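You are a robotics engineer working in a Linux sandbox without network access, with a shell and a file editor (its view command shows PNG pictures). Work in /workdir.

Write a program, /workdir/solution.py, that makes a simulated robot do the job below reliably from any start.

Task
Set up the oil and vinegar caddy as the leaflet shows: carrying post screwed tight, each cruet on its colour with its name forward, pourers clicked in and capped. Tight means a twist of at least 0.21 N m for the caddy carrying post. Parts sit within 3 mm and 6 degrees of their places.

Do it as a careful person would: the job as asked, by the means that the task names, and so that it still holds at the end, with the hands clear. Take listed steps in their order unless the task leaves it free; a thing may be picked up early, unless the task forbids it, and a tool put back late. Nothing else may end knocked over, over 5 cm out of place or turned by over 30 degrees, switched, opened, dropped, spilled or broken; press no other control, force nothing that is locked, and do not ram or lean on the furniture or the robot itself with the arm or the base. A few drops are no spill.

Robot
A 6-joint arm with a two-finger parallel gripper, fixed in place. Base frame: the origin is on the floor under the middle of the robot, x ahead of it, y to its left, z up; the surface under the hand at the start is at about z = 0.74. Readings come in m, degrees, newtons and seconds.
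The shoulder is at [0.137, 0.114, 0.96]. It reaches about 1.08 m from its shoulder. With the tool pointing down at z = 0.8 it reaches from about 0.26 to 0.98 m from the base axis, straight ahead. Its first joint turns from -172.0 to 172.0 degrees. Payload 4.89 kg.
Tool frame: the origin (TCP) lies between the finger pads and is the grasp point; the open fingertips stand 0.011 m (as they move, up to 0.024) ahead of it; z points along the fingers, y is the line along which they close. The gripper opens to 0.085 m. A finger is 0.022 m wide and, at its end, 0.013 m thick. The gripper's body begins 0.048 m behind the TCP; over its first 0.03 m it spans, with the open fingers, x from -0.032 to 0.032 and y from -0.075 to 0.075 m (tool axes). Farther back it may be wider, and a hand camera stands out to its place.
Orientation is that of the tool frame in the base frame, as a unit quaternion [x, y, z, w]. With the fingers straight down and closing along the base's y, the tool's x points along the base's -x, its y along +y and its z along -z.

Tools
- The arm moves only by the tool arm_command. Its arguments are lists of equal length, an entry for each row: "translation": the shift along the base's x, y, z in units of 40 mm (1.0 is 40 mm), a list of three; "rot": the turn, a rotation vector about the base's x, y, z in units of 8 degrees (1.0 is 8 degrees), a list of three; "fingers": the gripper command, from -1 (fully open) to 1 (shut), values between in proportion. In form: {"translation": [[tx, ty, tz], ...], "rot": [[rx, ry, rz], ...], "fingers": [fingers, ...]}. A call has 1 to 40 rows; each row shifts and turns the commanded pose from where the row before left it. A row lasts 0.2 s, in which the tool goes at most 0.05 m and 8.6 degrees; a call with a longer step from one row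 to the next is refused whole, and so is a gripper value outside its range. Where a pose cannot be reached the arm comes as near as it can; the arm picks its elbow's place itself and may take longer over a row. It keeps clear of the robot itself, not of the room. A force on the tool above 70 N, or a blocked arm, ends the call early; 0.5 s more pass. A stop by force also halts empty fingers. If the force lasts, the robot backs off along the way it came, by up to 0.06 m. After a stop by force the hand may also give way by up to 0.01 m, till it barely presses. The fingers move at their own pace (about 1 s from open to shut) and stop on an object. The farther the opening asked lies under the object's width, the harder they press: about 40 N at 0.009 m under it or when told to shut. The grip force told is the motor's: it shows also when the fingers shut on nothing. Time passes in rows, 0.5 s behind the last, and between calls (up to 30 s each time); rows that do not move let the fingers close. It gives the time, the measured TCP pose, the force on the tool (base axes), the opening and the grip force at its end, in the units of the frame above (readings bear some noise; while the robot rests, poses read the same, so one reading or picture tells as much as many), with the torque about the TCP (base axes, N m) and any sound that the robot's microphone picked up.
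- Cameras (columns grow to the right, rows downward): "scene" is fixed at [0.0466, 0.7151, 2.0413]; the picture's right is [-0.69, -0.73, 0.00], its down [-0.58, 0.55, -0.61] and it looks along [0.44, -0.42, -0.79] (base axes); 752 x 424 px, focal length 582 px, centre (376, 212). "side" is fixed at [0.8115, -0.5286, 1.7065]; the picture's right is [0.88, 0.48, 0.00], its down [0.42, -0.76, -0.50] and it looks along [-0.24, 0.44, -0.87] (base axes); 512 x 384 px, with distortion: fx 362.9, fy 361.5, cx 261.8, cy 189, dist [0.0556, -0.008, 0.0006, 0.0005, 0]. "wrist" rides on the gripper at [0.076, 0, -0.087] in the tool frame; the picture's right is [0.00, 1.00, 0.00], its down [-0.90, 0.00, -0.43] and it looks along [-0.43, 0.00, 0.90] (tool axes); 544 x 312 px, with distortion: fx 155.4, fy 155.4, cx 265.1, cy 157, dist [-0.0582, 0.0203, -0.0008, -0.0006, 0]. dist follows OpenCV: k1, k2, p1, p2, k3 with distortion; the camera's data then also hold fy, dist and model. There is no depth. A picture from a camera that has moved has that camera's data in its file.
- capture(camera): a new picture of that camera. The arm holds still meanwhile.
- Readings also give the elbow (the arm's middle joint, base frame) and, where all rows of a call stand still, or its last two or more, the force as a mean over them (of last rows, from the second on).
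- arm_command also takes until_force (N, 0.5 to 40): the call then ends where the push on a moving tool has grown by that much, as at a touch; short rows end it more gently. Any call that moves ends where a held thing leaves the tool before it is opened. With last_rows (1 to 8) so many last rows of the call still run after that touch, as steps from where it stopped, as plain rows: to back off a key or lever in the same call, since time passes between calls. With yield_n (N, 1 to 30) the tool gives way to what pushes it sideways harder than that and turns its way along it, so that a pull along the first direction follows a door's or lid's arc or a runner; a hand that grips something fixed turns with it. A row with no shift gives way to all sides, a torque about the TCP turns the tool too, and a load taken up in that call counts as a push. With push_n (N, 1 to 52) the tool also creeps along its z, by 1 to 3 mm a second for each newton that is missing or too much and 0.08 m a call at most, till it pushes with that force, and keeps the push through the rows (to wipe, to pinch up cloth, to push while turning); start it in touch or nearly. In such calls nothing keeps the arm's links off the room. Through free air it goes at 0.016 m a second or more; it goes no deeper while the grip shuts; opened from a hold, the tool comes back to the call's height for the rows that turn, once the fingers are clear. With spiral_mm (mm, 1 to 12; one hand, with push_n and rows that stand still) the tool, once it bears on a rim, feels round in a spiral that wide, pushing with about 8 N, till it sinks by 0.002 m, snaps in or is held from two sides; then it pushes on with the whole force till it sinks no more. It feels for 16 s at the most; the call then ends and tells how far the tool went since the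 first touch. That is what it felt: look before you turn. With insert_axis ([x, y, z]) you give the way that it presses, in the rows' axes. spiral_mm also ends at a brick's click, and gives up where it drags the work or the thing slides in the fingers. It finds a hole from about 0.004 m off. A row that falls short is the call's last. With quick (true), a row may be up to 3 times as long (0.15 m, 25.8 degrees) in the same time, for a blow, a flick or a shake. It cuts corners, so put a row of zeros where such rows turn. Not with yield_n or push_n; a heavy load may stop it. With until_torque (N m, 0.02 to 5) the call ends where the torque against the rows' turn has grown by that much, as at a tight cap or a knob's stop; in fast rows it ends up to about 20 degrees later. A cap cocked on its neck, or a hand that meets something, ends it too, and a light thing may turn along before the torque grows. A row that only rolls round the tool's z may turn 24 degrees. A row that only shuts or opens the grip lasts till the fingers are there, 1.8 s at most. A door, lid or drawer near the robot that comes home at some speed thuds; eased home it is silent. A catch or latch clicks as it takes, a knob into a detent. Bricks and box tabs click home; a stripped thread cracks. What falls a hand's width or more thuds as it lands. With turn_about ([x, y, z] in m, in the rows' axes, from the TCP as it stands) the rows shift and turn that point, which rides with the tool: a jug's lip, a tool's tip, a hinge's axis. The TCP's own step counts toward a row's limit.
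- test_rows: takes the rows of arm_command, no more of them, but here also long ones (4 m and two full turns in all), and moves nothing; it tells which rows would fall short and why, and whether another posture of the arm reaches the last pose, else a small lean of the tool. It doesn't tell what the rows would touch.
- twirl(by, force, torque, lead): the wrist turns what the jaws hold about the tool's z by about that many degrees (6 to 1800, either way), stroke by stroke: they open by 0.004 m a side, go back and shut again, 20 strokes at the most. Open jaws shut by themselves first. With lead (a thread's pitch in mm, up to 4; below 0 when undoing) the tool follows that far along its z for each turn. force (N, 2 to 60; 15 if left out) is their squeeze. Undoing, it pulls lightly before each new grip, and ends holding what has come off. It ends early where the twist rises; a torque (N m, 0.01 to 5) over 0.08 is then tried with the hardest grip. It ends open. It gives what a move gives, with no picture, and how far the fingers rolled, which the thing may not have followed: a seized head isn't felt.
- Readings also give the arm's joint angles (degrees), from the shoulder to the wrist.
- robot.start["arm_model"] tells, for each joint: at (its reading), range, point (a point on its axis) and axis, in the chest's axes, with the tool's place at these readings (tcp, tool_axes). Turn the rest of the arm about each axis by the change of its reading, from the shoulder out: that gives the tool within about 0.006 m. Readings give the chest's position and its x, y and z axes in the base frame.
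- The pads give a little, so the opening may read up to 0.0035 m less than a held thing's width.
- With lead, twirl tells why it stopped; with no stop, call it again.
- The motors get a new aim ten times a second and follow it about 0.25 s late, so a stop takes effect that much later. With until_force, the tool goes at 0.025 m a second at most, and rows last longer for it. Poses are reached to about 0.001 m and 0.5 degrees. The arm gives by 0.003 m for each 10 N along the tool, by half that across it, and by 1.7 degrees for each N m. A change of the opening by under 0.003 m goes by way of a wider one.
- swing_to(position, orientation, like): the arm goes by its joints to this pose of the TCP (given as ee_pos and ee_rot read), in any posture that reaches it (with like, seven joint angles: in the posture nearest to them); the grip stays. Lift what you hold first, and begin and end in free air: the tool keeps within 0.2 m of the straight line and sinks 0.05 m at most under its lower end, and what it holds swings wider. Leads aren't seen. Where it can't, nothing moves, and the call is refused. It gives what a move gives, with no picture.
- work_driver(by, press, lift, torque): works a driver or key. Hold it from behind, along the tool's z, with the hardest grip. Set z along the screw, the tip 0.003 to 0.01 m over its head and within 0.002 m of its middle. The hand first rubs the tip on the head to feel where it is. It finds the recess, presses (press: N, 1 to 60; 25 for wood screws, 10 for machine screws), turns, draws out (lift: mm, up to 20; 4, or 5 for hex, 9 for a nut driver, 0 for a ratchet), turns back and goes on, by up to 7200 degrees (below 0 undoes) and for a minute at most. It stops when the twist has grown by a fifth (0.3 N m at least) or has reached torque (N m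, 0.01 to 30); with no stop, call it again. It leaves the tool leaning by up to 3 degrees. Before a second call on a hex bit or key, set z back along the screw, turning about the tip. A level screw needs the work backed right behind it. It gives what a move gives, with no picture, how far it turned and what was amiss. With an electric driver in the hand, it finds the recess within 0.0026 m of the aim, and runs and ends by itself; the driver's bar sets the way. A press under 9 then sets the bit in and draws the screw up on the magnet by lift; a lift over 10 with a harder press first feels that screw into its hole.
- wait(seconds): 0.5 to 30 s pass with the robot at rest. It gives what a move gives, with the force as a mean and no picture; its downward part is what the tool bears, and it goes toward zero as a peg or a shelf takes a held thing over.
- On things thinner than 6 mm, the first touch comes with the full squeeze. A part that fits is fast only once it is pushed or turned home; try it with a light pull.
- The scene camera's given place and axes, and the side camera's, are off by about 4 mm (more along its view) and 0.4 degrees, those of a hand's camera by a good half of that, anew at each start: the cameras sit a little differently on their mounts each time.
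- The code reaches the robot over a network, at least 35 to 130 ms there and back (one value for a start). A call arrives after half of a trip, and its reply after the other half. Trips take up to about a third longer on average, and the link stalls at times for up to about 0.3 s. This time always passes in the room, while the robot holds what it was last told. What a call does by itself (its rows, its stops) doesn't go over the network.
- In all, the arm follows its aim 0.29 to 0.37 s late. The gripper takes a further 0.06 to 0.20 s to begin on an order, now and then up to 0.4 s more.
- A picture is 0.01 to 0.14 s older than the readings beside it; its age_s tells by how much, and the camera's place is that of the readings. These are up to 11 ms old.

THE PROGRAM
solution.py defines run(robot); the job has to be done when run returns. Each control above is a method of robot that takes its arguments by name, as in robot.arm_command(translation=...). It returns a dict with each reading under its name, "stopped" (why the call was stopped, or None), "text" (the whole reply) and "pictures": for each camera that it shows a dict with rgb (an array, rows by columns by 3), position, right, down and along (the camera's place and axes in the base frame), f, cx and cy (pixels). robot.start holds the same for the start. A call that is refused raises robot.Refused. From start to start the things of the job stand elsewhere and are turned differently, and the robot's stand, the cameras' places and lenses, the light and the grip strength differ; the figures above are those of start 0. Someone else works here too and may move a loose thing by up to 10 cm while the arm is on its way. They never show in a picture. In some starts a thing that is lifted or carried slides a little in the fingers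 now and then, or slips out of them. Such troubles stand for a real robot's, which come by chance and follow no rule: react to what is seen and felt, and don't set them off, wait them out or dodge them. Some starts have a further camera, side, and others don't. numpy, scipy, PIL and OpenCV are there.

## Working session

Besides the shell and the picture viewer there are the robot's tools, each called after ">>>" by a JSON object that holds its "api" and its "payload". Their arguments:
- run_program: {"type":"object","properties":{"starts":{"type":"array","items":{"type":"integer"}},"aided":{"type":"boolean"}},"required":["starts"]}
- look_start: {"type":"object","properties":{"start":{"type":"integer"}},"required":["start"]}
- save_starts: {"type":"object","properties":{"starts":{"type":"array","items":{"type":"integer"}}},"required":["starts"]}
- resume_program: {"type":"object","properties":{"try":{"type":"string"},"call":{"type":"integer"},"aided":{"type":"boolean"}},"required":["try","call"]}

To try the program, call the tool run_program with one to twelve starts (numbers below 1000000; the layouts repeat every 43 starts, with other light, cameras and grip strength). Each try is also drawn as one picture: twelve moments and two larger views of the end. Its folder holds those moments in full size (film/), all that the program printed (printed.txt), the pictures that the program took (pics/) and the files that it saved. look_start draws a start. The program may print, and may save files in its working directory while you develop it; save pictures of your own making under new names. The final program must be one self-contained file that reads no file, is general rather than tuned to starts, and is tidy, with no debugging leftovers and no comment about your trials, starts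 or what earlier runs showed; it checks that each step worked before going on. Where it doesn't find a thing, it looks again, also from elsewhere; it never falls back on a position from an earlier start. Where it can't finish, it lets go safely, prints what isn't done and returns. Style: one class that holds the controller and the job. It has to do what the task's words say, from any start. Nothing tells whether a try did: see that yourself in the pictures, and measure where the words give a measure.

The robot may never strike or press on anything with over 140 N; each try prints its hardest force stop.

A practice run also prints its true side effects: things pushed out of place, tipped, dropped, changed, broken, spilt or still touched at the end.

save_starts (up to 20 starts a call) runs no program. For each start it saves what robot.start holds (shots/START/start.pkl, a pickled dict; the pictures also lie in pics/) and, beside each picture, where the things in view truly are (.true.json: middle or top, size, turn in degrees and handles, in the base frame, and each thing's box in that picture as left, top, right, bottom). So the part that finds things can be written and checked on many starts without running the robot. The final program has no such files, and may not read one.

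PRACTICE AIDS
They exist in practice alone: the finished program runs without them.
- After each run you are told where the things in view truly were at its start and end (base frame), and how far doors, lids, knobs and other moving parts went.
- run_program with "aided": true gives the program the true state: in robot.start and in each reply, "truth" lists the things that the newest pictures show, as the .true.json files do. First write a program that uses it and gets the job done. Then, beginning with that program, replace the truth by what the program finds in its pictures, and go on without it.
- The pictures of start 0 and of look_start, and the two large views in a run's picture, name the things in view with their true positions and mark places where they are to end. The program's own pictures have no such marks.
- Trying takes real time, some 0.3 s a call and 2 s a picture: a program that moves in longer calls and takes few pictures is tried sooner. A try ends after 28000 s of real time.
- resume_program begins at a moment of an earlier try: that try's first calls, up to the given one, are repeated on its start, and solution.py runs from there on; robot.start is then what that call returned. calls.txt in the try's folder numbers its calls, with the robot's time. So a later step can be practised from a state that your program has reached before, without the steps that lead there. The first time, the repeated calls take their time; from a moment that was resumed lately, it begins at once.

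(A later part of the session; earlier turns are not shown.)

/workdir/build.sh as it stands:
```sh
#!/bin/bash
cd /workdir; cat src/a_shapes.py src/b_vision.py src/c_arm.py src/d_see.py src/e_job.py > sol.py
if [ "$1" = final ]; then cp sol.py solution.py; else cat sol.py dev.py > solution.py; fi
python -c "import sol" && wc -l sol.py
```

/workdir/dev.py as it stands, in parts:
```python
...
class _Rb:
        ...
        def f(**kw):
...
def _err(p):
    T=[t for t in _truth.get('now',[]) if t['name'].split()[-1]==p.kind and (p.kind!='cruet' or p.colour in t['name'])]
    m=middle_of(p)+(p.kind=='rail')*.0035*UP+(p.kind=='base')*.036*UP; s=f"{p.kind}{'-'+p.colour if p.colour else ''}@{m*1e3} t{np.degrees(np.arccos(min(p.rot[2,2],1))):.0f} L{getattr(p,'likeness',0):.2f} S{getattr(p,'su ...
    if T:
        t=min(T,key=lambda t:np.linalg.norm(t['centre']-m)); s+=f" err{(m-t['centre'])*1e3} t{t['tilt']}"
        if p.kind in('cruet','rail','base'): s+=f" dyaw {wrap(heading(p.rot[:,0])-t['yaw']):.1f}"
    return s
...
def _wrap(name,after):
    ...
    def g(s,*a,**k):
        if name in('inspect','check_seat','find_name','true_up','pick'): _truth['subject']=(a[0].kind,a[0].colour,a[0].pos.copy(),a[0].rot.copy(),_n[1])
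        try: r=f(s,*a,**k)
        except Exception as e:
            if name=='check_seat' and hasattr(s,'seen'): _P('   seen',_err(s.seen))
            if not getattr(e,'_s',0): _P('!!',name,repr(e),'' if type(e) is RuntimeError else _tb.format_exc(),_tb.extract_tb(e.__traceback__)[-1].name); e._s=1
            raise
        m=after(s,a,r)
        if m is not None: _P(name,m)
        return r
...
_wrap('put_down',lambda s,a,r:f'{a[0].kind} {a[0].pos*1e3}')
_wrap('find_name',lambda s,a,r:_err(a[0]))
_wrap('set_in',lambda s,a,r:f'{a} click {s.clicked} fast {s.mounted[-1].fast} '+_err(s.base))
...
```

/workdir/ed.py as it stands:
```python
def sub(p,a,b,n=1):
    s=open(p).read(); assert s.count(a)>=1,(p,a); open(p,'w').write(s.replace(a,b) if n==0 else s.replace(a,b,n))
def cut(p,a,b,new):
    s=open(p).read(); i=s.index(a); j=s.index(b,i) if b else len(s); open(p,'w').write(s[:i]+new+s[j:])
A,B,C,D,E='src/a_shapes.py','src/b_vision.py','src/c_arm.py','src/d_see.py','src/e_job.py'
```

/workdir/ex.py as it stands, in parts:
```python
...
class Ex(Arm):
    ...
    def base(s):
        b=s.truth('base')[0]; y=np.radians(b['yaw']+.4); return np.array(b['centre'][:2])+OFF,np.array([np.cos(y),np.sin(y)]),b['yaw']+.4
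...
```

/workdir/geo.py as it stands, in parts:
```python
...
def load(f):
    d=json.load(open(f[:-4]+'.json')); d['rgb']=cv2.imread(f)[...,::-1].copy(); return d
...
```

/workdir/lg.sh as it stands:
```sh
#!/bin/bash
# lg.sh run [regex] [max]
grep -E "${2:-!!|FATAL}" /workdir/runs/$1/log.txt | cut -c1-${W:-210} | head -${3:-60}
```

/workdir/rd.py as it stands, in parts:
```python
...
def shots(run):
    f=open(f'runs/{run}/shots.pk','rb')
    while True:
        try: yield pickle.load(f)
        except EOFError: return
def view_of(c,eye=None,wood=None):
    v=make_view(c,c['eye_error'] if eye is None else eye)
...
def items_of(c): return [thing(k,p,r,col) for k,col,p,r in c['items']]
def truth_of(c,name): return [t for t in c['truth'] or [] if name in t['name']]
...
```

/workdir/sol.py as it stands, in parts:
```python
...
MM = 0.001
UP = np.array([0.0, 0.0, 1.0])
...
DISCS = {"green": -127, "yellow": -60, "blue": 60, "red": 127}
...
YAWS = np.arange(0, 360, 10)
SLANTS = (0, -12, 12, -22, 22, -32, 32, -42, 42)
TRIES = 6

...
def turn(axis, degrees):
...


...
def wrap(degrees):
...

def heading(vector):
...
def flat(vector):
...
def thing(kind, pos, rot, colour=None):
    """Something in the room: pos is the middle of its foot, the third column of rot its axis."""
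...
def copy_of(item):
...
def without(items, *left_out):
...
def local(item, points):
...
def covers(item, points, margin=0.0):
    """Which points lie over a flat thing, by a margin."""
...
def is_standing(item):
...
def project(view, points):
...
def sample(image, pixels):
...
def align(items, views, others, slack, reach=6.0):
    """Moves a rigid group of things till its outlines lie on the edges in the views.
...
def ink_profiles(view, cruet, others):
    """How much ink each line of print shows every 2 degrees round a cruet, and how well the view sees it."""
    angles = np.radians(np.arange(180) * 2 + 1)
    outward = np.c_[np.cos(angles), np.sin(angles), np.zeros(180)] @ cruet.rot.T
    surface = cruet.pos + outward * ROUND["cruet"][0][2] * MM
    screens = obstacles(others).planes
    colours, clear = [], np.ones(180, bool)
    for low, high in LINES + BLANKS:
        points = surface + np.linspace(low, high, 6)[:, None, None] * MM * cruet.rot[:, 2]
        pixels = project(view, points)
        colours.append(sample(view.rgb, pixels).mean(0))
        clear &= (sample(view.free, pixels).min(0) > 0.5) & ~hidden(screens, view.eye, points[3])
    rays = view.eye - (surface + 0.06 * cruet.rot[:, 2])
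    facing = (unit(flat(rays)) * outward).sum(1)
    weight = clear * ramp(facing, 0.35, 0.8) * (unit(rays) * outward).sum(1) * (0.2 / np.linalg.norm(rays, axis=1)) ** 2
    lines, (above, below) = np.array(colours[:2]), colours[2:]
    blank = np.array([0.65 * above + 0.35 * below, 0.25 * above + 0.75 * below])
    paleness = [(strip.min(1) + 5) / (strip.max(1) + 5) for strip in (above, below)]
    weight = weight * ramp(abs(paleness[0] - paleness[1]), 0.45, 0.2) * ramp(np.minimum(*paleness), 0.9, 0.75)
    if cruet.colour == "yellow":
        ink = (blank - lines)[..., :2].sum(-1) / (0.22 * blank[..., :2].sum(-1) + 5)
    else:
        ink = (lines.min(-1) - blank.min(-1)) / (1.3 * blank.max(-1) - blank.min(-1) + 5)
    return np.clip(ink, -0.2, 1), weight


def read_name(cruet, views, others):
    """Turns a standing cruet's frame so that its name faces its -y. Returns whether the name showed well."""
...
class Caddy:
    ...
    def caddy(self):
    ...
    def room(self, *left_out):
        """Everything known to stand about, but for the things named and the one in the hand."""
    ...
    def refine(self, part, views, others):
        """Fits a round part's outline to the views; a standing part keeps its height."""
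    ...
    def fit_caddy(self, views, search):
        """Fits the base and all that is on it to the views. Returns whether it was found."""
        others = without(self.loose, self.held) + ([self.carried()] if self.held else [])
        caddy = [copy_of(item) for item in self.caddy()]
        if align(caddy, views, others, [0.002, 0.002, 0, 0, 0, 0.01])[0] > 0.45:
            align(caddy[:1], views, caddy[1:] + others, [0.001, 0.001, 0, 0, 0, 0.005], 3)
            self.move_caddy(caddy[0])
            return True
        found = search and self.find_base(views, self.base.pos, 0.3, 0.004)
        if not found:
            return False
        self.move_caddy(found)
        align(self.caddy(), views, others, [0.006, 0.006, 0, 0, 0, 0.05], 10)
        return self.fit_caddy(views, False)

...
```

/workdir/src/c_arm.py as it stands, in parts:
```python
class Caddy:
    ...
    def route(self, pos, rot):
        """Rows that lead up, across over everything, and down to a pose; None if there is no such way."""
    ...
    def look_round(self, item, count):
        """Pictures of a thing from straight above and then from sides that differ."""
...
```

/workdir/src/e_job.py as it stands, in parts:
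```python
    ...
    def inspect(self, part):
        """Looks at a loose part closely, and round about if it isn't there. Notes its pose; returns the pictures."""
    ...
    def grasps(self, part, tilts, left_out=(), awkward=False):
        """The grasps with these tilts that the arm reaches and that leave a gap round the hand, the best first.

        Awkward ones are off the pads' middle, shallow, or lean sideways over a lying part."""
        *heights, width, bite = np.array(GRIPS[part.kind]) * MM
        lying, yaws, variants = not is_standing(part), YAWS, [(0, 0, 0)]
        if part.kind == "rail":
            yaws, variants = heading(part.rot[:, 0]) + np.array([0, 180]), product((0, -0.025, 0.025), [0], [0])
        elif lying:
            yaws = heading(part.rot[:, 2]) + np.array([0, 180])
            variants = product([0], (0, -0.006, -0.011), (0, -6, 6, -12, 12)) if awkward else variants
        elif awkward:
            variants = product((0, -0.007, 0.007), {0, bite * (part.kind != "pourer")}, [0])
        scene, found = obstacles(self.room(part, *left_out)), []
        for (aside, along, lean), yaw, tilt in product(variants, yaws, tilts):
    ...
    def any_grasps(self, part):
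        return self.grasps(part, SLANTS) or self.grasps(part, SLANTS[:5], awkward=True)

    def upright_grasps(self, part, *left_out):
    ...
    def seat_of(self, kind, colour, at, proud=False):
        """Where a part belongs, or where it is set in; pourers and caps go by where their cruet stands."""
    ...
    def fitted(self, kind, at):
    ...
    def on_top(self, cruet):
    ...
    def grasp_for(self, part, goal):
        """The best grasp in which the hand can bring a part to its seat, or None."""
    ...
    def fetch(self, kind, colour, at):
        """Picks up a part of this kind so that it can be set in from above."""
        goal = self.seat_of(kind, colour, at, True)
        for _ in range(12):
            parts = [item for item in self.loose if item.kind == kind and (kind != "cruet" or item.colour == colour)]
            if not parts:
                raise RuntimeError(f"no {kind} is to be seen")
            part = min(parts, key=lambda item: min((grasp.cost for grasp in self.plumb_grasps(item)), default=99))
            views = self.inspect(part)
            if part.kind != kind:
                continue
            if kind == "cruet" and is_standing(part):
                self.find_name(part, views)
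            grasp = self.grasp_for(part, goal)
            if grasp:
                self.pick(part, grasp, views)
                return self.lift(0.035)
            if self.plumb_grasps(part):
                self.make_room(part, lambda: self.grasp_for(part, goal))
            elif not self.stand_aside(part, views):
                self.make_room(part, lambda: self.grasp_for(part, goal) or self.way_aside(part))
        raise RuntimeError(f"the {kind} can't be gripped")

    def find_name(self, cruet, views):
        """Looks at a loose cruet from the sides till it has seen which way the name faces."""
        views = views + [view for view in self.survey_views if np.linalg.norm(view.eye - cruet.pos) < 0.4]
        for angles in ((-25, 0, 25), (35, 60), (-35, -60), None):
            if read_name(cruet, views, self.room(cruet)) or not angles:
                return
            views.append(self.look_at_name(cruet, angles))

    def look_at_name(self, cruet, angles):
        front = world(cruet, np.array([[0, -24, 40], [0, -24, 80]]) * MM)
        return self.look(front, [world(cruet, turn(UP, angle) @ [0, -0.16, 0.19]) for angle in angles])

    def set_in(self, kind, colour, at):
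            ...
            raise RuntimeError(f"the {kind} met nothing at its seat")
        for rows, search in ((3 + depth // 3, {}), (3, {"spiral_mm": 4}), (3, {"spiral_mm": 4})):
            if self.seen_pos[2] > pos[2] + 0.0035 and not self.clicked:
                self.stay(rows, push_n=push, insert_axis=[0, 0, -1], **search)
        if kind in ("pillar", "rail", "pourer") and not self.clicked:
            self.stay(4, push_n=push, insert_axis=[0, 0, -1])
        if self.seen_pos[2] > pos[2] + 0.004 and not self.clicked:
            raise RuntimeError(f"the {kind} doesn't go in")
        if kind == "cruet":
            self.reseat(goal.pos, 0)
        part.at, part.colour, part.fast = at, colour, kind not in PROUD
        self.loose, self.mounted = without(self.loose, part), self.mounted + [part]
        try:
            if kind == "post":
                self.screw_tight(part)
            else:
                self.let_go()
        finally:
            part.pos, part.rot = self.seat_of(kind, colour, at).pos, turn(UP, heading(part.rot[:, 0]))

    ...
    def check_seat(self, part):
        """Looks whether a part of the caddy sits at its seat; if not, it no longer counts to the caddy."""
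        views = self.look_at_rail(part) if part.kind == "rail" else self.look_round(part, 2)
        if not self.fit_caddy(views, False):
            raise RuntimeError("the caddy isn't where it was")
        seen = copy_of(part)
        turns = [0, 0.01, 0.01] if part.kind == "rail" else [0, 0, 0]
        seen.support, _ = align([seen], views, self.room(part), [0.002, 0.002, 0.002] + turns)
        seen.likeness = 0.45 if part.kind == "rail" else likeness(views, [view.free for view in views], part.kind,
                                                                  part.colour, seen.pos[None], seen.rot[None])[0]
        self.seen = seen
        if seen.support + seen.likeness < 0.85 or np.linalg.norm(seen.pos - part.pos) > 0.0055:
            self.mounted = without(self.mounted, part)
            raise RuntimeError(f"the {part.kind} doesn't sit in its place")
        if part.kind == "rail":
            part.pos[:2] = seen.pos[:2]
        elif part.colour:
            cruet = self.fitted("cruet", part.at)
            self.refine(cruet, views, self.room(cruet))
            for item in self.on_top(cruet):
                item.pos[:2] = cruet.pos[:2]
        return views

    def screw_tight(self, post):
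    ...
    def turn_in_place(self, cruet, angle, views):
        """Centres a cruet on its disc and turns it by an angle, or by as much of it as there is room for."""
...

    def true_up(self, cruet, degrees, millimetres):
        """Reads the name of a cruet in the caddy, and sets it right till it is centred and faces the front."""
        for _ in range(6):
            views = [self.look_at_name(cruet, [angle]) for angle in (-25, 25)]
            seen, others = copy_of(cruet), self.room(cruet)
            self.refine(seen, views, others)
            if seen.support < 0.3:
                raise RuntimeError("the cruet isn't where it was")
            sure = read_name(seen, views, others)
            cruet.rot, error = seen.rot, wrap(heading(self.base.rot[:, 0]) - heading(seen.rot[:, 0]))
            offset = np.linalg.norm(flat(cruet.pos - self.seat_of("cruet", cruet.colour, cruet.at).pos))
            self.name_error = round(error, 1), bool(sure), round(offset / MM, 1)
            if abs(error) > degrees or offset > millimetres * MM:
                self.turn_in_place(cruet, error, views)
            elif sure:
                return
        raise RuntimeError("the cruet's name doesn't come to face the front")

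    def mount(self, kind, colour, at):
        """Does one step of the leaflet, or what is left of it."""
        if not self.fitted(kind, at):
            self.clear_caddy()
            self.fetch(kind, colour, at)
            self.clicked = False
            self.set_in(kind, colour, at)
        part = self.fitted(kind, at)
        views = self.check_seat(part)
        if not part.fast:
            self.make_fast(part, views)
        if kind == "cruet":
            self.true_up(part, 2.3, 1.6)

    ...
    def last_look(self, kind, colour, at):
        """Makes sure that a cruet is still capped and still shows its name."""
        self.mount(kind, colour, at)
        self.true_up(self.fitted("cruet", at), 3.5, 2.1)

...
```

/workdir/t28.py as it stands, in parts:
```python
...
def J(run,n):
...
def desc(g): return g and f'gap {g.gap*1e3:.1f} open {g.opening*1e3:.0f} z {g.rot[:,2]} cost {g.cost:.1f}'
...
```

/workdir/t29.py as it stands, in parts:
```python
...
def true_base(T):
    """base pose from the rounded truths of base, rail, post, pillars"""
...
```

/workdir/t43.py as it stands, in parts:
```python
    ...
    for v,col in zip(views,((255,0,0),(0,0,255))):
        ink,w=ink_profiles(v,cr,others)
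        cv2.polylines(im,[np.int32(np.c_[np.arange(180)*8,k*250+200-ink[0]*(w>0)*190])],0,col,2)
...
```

View /workdir/v/a.png

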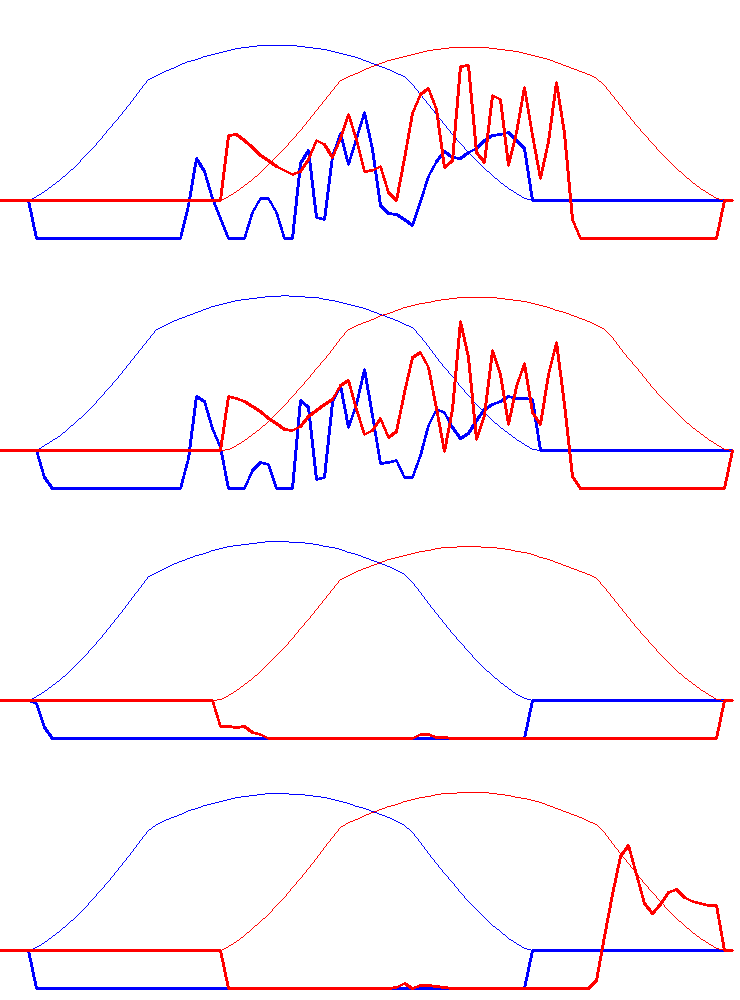

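```bash
cd /workdir && cat > t44.py <<'E'
from rd import *
import glob,collections
G=collections.defaultdict(list)
for run in sorted(glob.glob('runs/01[89]_*')+glob.glob('runs/02*')):
    for c in shots(run[5:]):
        s=c.get('subject')
        if not(s and s[0]=='cruet' and c['truth'] and {'look_round','look_at_name'}&set(c['who'])): continue
        t=truth_of(c,s[1])
        if not t or t[0]['tilt']>2 or abs(c['items'][0][3]@c['items'][0][3].T-np.eye(3)).max()>1e-4: continue
        t=t[0];v=view_of(c); cr=thing('cruet',[*t['centre'][:2],t['foot_top_z'][0]],turn(UP,t['yaw']),s[1])
        others=[i for i in items_of(c) if not(i.kind=='cruet' and i.colour==s[1])]
        align([cr],[v],others,[.001,.001,0,0,0,0],4); del v.tones
        G[run,s[1],round(t['centre'][0],2),t['yaw'],'true_up' in c['who']].append((v,cr,others))
pickle.dump(dict(G),open('ink3.pk','wb'))
E
python3 t44.py; cat > t45.py <<'E'
from rd import *
import itertools,inspect,collections
G=pickle.load(open('ink3.pk','rb')); src=inspect.getsource(sol.ink_profiles)
old='ink = (blank - lines)[..., :2].sum(-1) / (0.22 * blank[..., :2].sum(-1) + 5)'
V={'old':old,
 'max':'b=np.maximum(above[:,:2].sum(-1),below[:,:2].sum(-1)); ink=(b-lines[...,:2].sum(-1))/(.22*b+5)',
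 'above':'b=above[:,:2].sum(-1); ink=(b-lines[...,:2].sum(-1))/(.22*b+5)',
 'mid':'m=sample(view.rgb,project(view,surface+np.array([57.5,58.5,59.5])[:,None,None]*MM*cruet.rot[:,2])).mean(0); b=np.maximum(blank[...,:2].sum(-1),(m+np.array([above,m]))[...,:2].sum(-1)/2); ink=(b-lines[...,:2].sum(-1))/(.22*b+5)',
 'maxy':'Y=np.array([1,1,-1.5]); b=np.maximum(above@Y,below@Y); ink=(b-lines@Y)/(.25*b+5)',
 'maxb':'Y=np.array([1,1,0]); b=np.maximum(above@Y,blank@Y); ink=(b-lines@Y)/(.25*b+5)',
 'maxby':'Y=np.array([1,1,-1]); b=np.maximum(above@Y,blank@Y); ink=(b-lines@Y)/(.25*b+5)',
}
for name,code in V.items():
    ns=dict(vars(sol)); exec(src.replace(old,code),ns); f=ns['ink_profiles']; sol.ink_profiles=lambda v,c,o:v
    R=collections.defaultdict(list)
    for k,ds in G.items():
        if k[1]!='yellow' and name!='old': continue
        P=[f(*d) for d in ds]
        for grp in ([P[i:i+2] for i in range(0,len(P)-1,2)] if k[4] else [g for n in(1,2,3) for g in itertools.combinations(P[:5],n)]):
            cr=thing('cruet',[0,0,0],np.eye(3),k[1]); s=read_name(cr,grp,[]); R[k[1],k[4]].append((abs(heading(cr.rot[:,0])),s))
    for k in sorted(R):
        a=np.array(R[k]); ok=a[:,1]>0; print(name,k,len(a),'sure',ok.sum(),np.percentile(a[ok,0],[50,90,100]),'unsure',np.sort(a[~ok,0])[-5:] if k[1] else (a[~ok,0]>5).sum())
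E
python3 t45.py
```

```text
old ('blue', False) 432 sure 247 [0.65 1.44 1.99] unsure 90
old ('blue', True) 21 sure 21 [0.43 0.8  1.01] unsure []
old ('green', False) 448 sure 242 [0.29 0.72 1.37] unsure 106
old ('green', True) 20 sure 20 [0.26 0.41 0.47] unsure []
old ('red', False) 353 sure 240 [0.39 1.17 1.95] unsure 65
old ('red', True) 17 sure 17 [0.35 0.69 1.08] unsure []
old ('yellow', False) 416 sure 279 [0.68 2.08 5.43] unsure 89
old ('yellow', True) 25 sure 21 [0.39 0.93 1.38] unsure [  3.45 108.   126.   128.  ]
max ('yellow', False) 416 sure 305 [  0.56  29.62 162.98] unsure 69
max ('yellow', True) 25 sure 23 [0.25 0.76 0.9 ] unsure [  1.98 171.68]
above ('yellow', False) 416 sure 301 [  0.56  47.5  162.98] unsure 69
above ('yellow', True) 25 sure 23 [0.25 0.76 0.9 ] unsure [  1.98 171.68]
mid ('yellow', False) 416 sure 283 [ 0.54  2.08 63.  ] unsure 85
mid ('yellow', True) 25 sure 23 [0.25 0.66 0.89] unsure [2.59 6.53]
maxy ('yellow', False) 416 sure 311 [  0.94  14.93 178.  ] unsure 79
maxy ('yellow', True) 25 sure 23 [0.22 0.87 1.32] unsure [ 2.49 51.1 ]
maxb ('yellow', False) 416 sure 307 [  0.64   2.62 162.99] unsure 71
maxb ('yellow', True) 25 sure 23 [0.26 0.83 0.99] unsure [ 1.99 34.26]
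maxby ('yellow', False) 416 sure 292 [  0.82   2.48 160.02] unsure 84
maxby ('yellow', True) 25 sure 23 [0.23 0.84 1.18] unsure [ 2.3 56. ]
```

```bash
cd /workdir && python3 - <<'E'
import re
s=open('t45.py').read()
a=s.index("V={"); b=s.index("for name,code")
s=s[:a]+'''V={
 'pct10':old+'; ink=ink-np.percentile(ink[:,facing>.5],10,axis=1)[:,None]',
 'pct20':old+'; ink=ink-np.percentile(ink[:,facing>.5],20,axis=1)[:,None]',
 'pct15n':old+'; ink=ink-np.minimum(np.percentile(ink[:,facing>.5],15,axis=1),0)[:,None]',
 'pct25n':old+'; ink=ink-np.minimum(np.percentile(ink[:,facing>.5],25,axis=1),0)[:,None]',
 'open':old+'; ink=ink-cv2.morphologyEx(np.tile(ink,3),cv2.MORPH_OPEN,np.ones((1,15)))[:,180:360]',
 'openn':old+'; ink=ink-np.minimum(cv2.morphologyEx(np.tile(ink,3),cv2.MORPH_OPEN,np.ones((1,15)))[:,180:360],0)',
}
'''+s[b:]
open('t45.py','w').write(s)
E
python3 t45.py
```

```text
Traceback (most recent call last):
  File "/workdir/t45.py", line 18, in <module>
    P=[f(*d) for d in ds]
       ~^^^^
  File "<string>", line 21, in ink_profiles
IndexError: index -1 is out of bounds for axis 0 with size 0
```

```bash
cd /workdir && sed -i 's/facing>.5\]/facing>=facing.max()*.5]/g' t45.py && python3 t45.py
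```

```text
Traceback (most recent call last):
  File "/workdir/t45.py", line 18, in <module>
    P=[f(*d) for d in ds]
       ~^^^^
  File "<string>", line 21, in ink_profiles
IndexError: index -1 is out of bounds for axis 0 with size 0
```

```bash
cd /workdir && sed -i 's/facing>=facing.max()\*.5\]/facing>=facing.max()-.5]/g' t45.py && python3 t45.py 2>&1 | tail -14
```

```text
pct10 ('yellow', False) 416 sure 287 [  0.58   2.01 131.45] unsure 81
pct10 ('yellow', True) 25 sure 24 [ 0.31  0.86 71.62] unsure [2.36]
pct20 ('yellow', False) 416 sure 279 [0.56 2.01 5.2 ] unsure 85
pct20 ('yellow', True) 25 sure 23 [0.31 0.8  1.13] unsure [ 2.44 33.4 ]
pct15n ('yellow', False) 416 sure 287 [  0.55   2.   130.59] unsure 81
pct15n ('yellow', True) 25 sure 24 [ 0.31  0.89 71.4 ] unsure [2.39]
pct25n ('yellow', False) 416 sure 285 [0.57 2.02 5.17] unsure 83
pct25n ('yellow', True) 25 sure 23 [0.3  0.83 1.1 ] unsure [ 2.47 33.23]
open ('yellow', False) 416 sure 242 [0.64 2.27 5.48] unsure 146
open ('yellow', True) 25 sure 23 [0.3  0.94 1.06] unsure [  3.84 110.  ]
openn ('yellow', False) 416 sure 283 [0.69 2.08 5.28] unsure 87
openn ('yellow', True) 25 sure 23 [0.3  0.93 1.16] unsure [  3.42 110.  ]
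```

```bash
cd /workdir && python3 - <<'E'
from ed import *
sub(B,'''    return np.clip(ink, -0.2, 1), weight''','''    shade = np.percentile(ink[:, facing > facing.max() - 0.5], 25, axis=1, keepdims=True)
    return np.clip(ink - np.minimum(shade, 0), -0.2, 1), weight''')
E
./build.sh; cat > t46.py <<'E'
from rd import *
from t29 import true_base
import glob,collections
R=collections.defaultdict(list)
for run in sorted(glob.glob('runs/021_*')):
    S=[c for c in shots(run[5:])]
    for i,c in enumerate(S):
        if not('check_seat' in c['who'] and c['subject'][4]==i and c['subject'][0] in('cruet','cap') and i+3<len(S) and 'true_up' in S[i+3]['who']): continue
        cs=S[i:i+4]; col=c['subject'][1]; T=c['truth']; 
        if not truth_of(c,col) or not truth_of(c,'base'): continue
        cb,y,_=true_base(T); t=truth_of(c,col)[0]; true=(np.r_[t['centre'][:2]-cb,0]@turn(UP,y))[:2]*1e3-[DISCS[col],0]
        V=[view_of(x) for x in cs]
        def meas(bv,cv,group=False):
            its=items_of(cs[2]); base=its[0]; cr=[x for x in its if x.kind=='cruet' and x.colour==col][0]
            top=[x for x in its if x.kind in('pourer','cap') and x.colour==col]
            align([base],bv,its[1:],[.001,.001,0,0,0,.005],3)
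            g=[cr]+top*group
            align(g,cv,without(its,*g),[.004,.004,0,0,0,0],5)
            return local(base,cr.pos)[:2]*1e3-[DISCS[col],0]-true
        k=c['subject'][0]
        R[k,'seat'].append(meas(V[:2],V[:2])); R[k,'name'].append(meas(V[2:],V[2:])); R[k,'all'].append(meas(V,V)); R[k,'top'].append(meas(V[:1],V[:1])); R[k,'allgrp'].append(meas(V,V,True)); R[k,'true'].append(true)
for k in sorted(R):
    a=np.array(R[k]); print(k,len(a),a.mean(0),a.std(0),np.sort(np.linalg.norm(a,axis=1))[-4:])
E
python3 t46.py
```

```text
1735 sol.py
('cap', 'all') 20 [-0.15  0.33] [0.39 0.83] [1.15 1.44 1.66 2.28]
('cap', 'allgrp') 20 [-0.17  0.3 ] [0.41 0.81] [1.5  1.59 1.87 2.1 ]
('cap', 'name') 20 [-0.17  0.43] [0.37 0.99] [1.48 1.71 1.81 2.48]
('cap', 'seat') 20 [-0.01  0.06] [0.5  0.98] [1.4  1.68 2.07 2.17]
('cap', 'top') 20 [-0.08  0.01] [0.47 0.97] [1.37 1.83 1.93 1.99]
('cap', 'true') 20 [ 0.11 -0.44] [0.94 1.  ] [2.06 2.22 2.34 2.6 ]
('cruet', 'all') 24 [-0.21  0.45] [0.39 0.64] [1.4  1.42 1.65 1.91]
('cruet', 'allgrp') 24 [-0.21  0.45] [0.39 0.64] [1.4  1.42 1.65 1.91]
('cruet', 'name') 24 [-0.26  0.55] [0.39 0.83] [1.84 1.88 1.94 2.02]
('cruet', 'seat') 24 [-0.15  0.31] [0.46 0.64] [1.31 1.34 1.45 1.87]
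('cruet', 'top') 24 [-0.15  0.18] [0.46 0.63] [1.19 1.22 1.4  1.73]
('cruet', 'true') 24 [ 0.07 -0.21] [0.74 1.03] [1.87 1.92 2.34 2.6 ]
```

```bash
cd /workdir && python3 - <<'E'
s=open('t46.py').read()
s=s.replace("def meas(bv,cv,group=False):","def meas(bv,cv,group=False,ref=('base',),sl=.001):")
s=s.replace("align([base],bv,its[1:],[.001,.001,0,0,0,.005],3)","g=[x for x in its if x.kind in ref and covers(base,x.pos)]; o=copy_of(g[0]); align(g,bv,without(its,*g),[sl,sl,0,0,0,.005*(len(g)>1 or 'base' in ref)],3)\n            if 'base' not in ref: base.pos+=g[0].pos-o.pos")
a=s.index("        R[k,'seat']"); b=s.index("for k in sorted(R)")
s=s[:a]+"""        R[k,'all'].append(meas(V,V)); R[k,'post'].append(meas(V,V,ref=('post',))); R[k,'bpp'].append(meas(V,V,ref=('base','post','pillar'))); R[k,'none'].append(meas(V,V,sl=1e-6))
        print(run[5:],k,col,true,R[k,'all'][-1],R[k,'post'][-1],R[k,'bpp'][-1]) if k=='cap' else 0
"""+s[b:]
open('t46.py','w').write(s)
E
python3 t46.py
```

```text
021_start22 cap green [1.96 0.65] [-0.1  -0.22] [-1.19 -1.  ] [-0.8  -0.46]
021_start22 cap yellow [1.97 1.04] [0.03 1.01] [-0.35  0.25] [-0.3   0.57]
021_start22 cap blue [ 0.02 -0.5 ] [-0.52  1.57] [-0.52  1.42] [-0.51  1.35]
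021_start22 cap red [ 1.07 -2.08] [-0.69  2.17] [0.16 1.53] [-0.32  1.33]
021_start29 cap green [0.3  0.36] [0.78 0.2 ] [ 0.59 -1.  ] [ 0.66 -0.37]
021_start29 cap yellow [-1.34 -0.83] [0.17 0.66] [0.26 0.28] [0.26 0.49]
021_start29 cap blue [-1.39 -0.84] [0.25 0.31] [-0.28  0.41] [-0.25  0.33]
021_start29 cap red [1.31 0.45] [0.18 1.09] [0.57 0.92] [0.38 0.73]
021_start31 cap green [-0.9  -0.23] [-0.17  0.8 ] [-1.57  0.54] [-1.05  0.68]
021_start31 cap yellow [0.16 0.22] [-0.44 -0.53] [-0.   -0.86] [-0.05 -0.57]
021_start31 cap blue [ 0.36 -0.69] [-0.34 -0.58] [-0.77  0.36] [-0.72  0.02]
021_start31 cap red [-0.62  0.66] [-0.2  -1.43] [ 0.31 -0.24] [ 0.22 -0.97]
021_start7 cap green [-0.1   1.09] [-0.21 -0.27] [-1.35 -1.85] [-1.12 -0.93]
021_start7 cap yellow [-0.01 -0.71] [-0.4  -0.03] [-0.34 -1.08] [-0.3  -0.56]
021_start7 cap blue [ 0.06 -0.79] [-0.4  -0.22] [-0.73 -0.12] [-0.73 -0.29]
021_start7 cap red [ 0.15 -2.59] [-0.46  1.06] [0.35 1.01] [-0.27  0.81]
021_start9 cap green [ 0.63 -1.41] [ 0.4  -0.65] [-0.65 -1.96] [-0.26 -1.24]
021_start9 cap yellow [-1.31 -0.72] [0.31 0.35] [ 0.42 -0.5 ] [0.4  0.03]
021_start9 cap blue [-0.05 -1.86] [-0.71  0.52] [-0.43  0.78] [-0.42  0.5 ]
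021_start9 cap red [-0.04 -0.06] [-0.44  0.79] [0.14 0.86] [-0.07  0.43]
('cap', 'all') 20 [-0.15  0.33] [0.39 0.83] [1.15 1.44 1.66 2.28]
('cap', 'bpp') 20 [-0.26  0.09] [0.47 0.73] [1.27 1.37 1.45 1.46]
('cap', 'none') 20 [-0.14  0.2 ] [0.43 0.88] [1.14 1.47 1.67 2.26]
('cap', 'post') 20 [-0.27 -0.01] [0.62 0.99] [1.55 1.66 2.06 2.29]
('cruet', 'all') 24 [-0.21  0.45] [0.39 0.64] [1.4  1.42 1.65 1.91]
('cruet', 'bpp') 24 [-0.05  0.15] [0.36 0.52] [0.89 1.06 1.07 1.15]
('cruet', 'none') 24 [-0.22  0.36] [0.41 0.64] [1.34 1.37 1.63 1.89]
('cruet', 'post') 24 [-0.02  0.03] [0.41 0.81] [1.01 1.77 1.86 2.14]
```

```bash
cd /workdir && for s in 9 22; do W=170 ./lg.sh 021_start$s 'inspect cap|!! pick|survey' 40; done; python3 - <<'E'
from ed import *
sub(D,'''            align(caddy[:1], views, caddy[1:] + others, [0.001, 0.001, 0, 0, 0, 0.005], 3)
''','''            frame = [item for item in caddy if item.kind in ("base", "pillar", "post")]
            align(frame, views, without(caddy, *frame) + others, [0.001, 0.001, 0, 0, 0, 0.005], 3)
''')
cut(E,"    def find_name(self","    def look_at_name",'''    def find_name(self, cruet, views, others):
        """Looks at a cruet from the sides till it has seen which way the name faces. Returns whether it has."""
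        for angles in ((-25, 0, 25), (35, 60), (-35, -60)):
            if read_name(cruet, views, others):
                return True
            views = views + [self.look_at_name(cruet, angles)]
        return read_name(cruet, views, others)

''')
sub(E,"                self.find_name(part, views)\n",'''                near = [view for view in self.survey_views if np.linalg.norm(view.eye - part.pos) < 0.4]
                self.find_name(part, views + near, self.room(part))
''')
sub(E,'''            cruet = self.fitted("cruet", part.at)
            self.refine(cruet, views, self.room(cruet))
            for item in self.on_top(cruet):
                item.pos[:2] = cruet.pos[:2]
        return views
''','''            self.locate(self.fitted("cruet", part.at), views)
        return views

    def locate(self, cruet, views):
        """Notes where in its hole a cruet stands, with what is on it."""
        self.refine(cruet, views, self.room(cruet))
        for item in self.on_top(cruet):
            item.pos[:2] = cruet.pos[:2]
''')
cut(E,"    def true_up(self","    def mount(self",'''    def true_up(self, cruet, views, degrees, millimetres):
        """Reads the name of a cruet in the caddy, and sets it right till it is centred and faces the front."""
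        for leniency in (1, 1.1, 1.2, 1.3, 1.4):
            fronts = [self.look_at_name(cruet, [angle]) for angle in (-25, 25)]
            found = self.fit_caddy(views + fronts, False)
            self.locate(cruet, views + fronts)
            if not found or cruet.support < 0.3:
                raise RuntimeError("the cruet isn't where it was")
            seen, others = copy_of(cruet), self.room(cruet)
            self.refine(seen, fronts, others)
            sure = self.find_name(seen, fronts, others)
            cruet.rot, error = seen.rot, wrap(heading(self.base.rot[:, 0]) - heading(seen.rot[:, 0]))
            offset = np.linalg.norm(flat(cruet.pos - self.seat_of("cruet", cruet.colour, cruet.at).pos))
            self.name_error = round(error, 1), bool(sure), round(offset / MM, 1)
            if abs(error) > leniency * degrees or offset > leniency * millimetres * MM:
                self.turn_in_place(cruet, error, views + fronts)
                views = self.look_round(cruet, 1)
            elif sure:
                return
        raise RuntimeError("the cruet doesn't come to stand right")

''')
sub(E,'''        if kind == "cruet":
            self.true_up(part, 2.3, 1.6)
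''','''        if kind == "cruet":
            self.true_up(part, views, 2.5, 1.7)
        return views
''')
sub(E,'''"""Does one step of the leaflet, or what is left of it."""''','''"""Does one step of the leaflet, or what is left of it. Returns pictures of the part in its seat."""''')
sub(E,'''        self.mount(kind, colour, at)
        self.true_up(self.fitted("cruet", at), 3.5, 2.1)''','''        views = self.mount(kind, colour, at)
        self.true_up(self.fitted("cruet", at), views, 3.3, 1.8)''')
sub(E,'''        return self.grasps(part, SLANTS) or self.grasps(part, SLANTS[:5], awkward=True)
''','''        return (self.grasps(part, SLANTS) or self.grasps(part, STEEP, awkward=False)
                or self.grasps(part, SLANTS[:5], awkward=True))
''')
sub(E,"self.grasps(part, STEEP, awkward=False)","self.grasps(part, STEEP)")
sub(E,'''        lying, yaws, variants = not is_standing(part), YAWS, [(0, 0, 0)]
''','''        lying, variants = not is_standing(part), [(0, 0, 0)]
        yaws = np.arange(0, 360, 4) if tilts is STEEP else YAWS
''')
sub(A,"SLANTS = (0, -12, 12, -22, 22, -32, 32, -42, 42)\nTRIES = 6","SLANTS, STEEP = (0, -12, 12, -22, 22, -32, 32, -42, 42), (-47, 47, -52, 52, -58, 58)\nTRIES = 8")
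sub('dev.py',"""if name in('inspect','check_seat','find_name','true_up','pick'):""","""if name in('inspect','check_seat','true_up','pick'):""")
sub('dev.py',"_wrap('find_name',lambda s,a,r:_err(a[0]))","_wrap('find_name',lambda s,a,r:None if r and any(a[0].colour==i.colour for i in s.mounted) else f'{r} '+_err(a[0]))")
E
./build.sh; cat > t41.py <<'E'
from t28 import *
S=list(shots('021_start5')); n=len(S)-1
j=J('021_start5',n); p=[i for i in j.loose if i.kind=='cap'][0]
j.pos=np.array([.8,0,1.1]); j.reply=dict(gripper_width=.085)
goal=j.seat_of('cap','red',127,True)
t0=time.time(); G=j.any_grasps(p); print([desc(g) for g in G],time.time()-t0)
g=j.grasp_for(p,goal); print(desc(g),time.time()-t0)
j.opening=g.opening; r=j.route(g.pos+.06*UP,g.rot); print(r and r[0][-4:], g.pos)
E
python3 t41.py
```

```text
[65|30] survey 15 loose, fixtures ['wall', 'leaflet', 'holder'] cpu 43
[193|69] survey 13 loose, fixtures ['wall', 'leaflet', 'holder'] cpu 88
[634|167] inspect cap@[ 705.6 -208.   754.7] t0 L0.86 S0.95 err[-0.4  1.   0.7] t0
[636|168] !! pick RuntimeError("the cap isn't where it was")  pick
[682|189] survey 4 loose, fixtures ['wall', 'leaflet', 'holder'] cpu 166
[686|191] inspect cap@[ 708.5 -330.5  754.7] t0 L0.86 S0.98 err[-0.5  1.5  0.7] t0
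[712|197] inspect cap@[943.3  12.6 754.7] t0 L0.86 S0.98 err[-0.7  1.6  0.7] t0
[738|203] inspect cap@[ 752.7 -159.8  754.7] t0 L0.83 S1.00 err[-0.3  1.2  0.7] t0
[764|209] inspect cap@[ 913.  -391.7  754.7] t0 L0.87 S0.99 err[-1.   1.3  0.7] t0
[65|30] survey 16 loose, fixtures ['wall', 'leaflet', 'holder'] cpu 36
[440|119] inspect cap@[ 690.6 -283.   754.5] t0 L0.83 S0.96 err[ 0.6 -1.   0.5] t0
[466|125] inspect cap@[ 717.  -479.8  754.5] t0 L0.84 S0.94 err[ 0.  -0.8  0.5] t0
[468|126] !! pick RuntimeError("the cap isn't where it was")  pick
[514|147] survey 3 loose, fixtures ['wall', 'leaflet', 'holder'] cpu 115
[518|149] inspect cap@[ 791.6 -481.8  754.5] t0 L0.86 S0.94 err[-0.4 -0.8  0.5] t0
[544|155] inspect cap@[ 870.2 -381.5  754.5] t0 L0.86 S0.96 err[ 0.2 -0.5  0.5] t0
[571|161] inspect cap@[ 989.3 -358.3  754.5] t0 L0.64 S0.97 err[-0.7 -1.3  0.5] t0
1746 sol.py
['gap 3.6 open 32 z [ 0.49  0.54 -0.68] cost 0.6', 'gap 3.6 open 32 z [ 0.49  0.54 -0.68] cost 1.0', 'gap 3.3 open 32 z [ 0.53  0.59 -0.62] cost 1.3', 'gap 3.6 open 26 z [ 0.49  0.54 -0.68] cost 1.5', 'gap 5.1 open 26 z [ 0.53  0.59 -0.62] cost 1.5', 'gap 3.1 open 32 z [ 0.52  0.67 -0.53] cost 1.5', 'gap 2.4 open 32 z [ 0.57  0.63 -0.53] cost 1.8', 'gap 3.6 open 26 z [ 0.49  0.54 -0.68] cost 1.9', 'gap 1.9 open 32 z [ 0.61  0.59 -0.53] cost 2.0', 'gap 1.2 open 32 z [ 0.57  0.55 -0.62] cost 2.0', 'gap 4.2 open 26 z [ 0.57  0.63 -0.53] cost 2.1', 'gap 3.6 open 26 z [ 0.61  0.59 -0.53] cost 2.3', 'gap 3.1 open 26 z [ 0.52  0.67 -0.53] cost 2.4', 'gap 1.2 open 26 z [ 0.57  0.55 -0.62] cost 2.9'] 1.441840648651123
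gap 3.6 open 32 z [ 0.49  0.54 -0.68] cost 0.6 2.72767972946167
None [ 1.05 -0.05  0.77]
```

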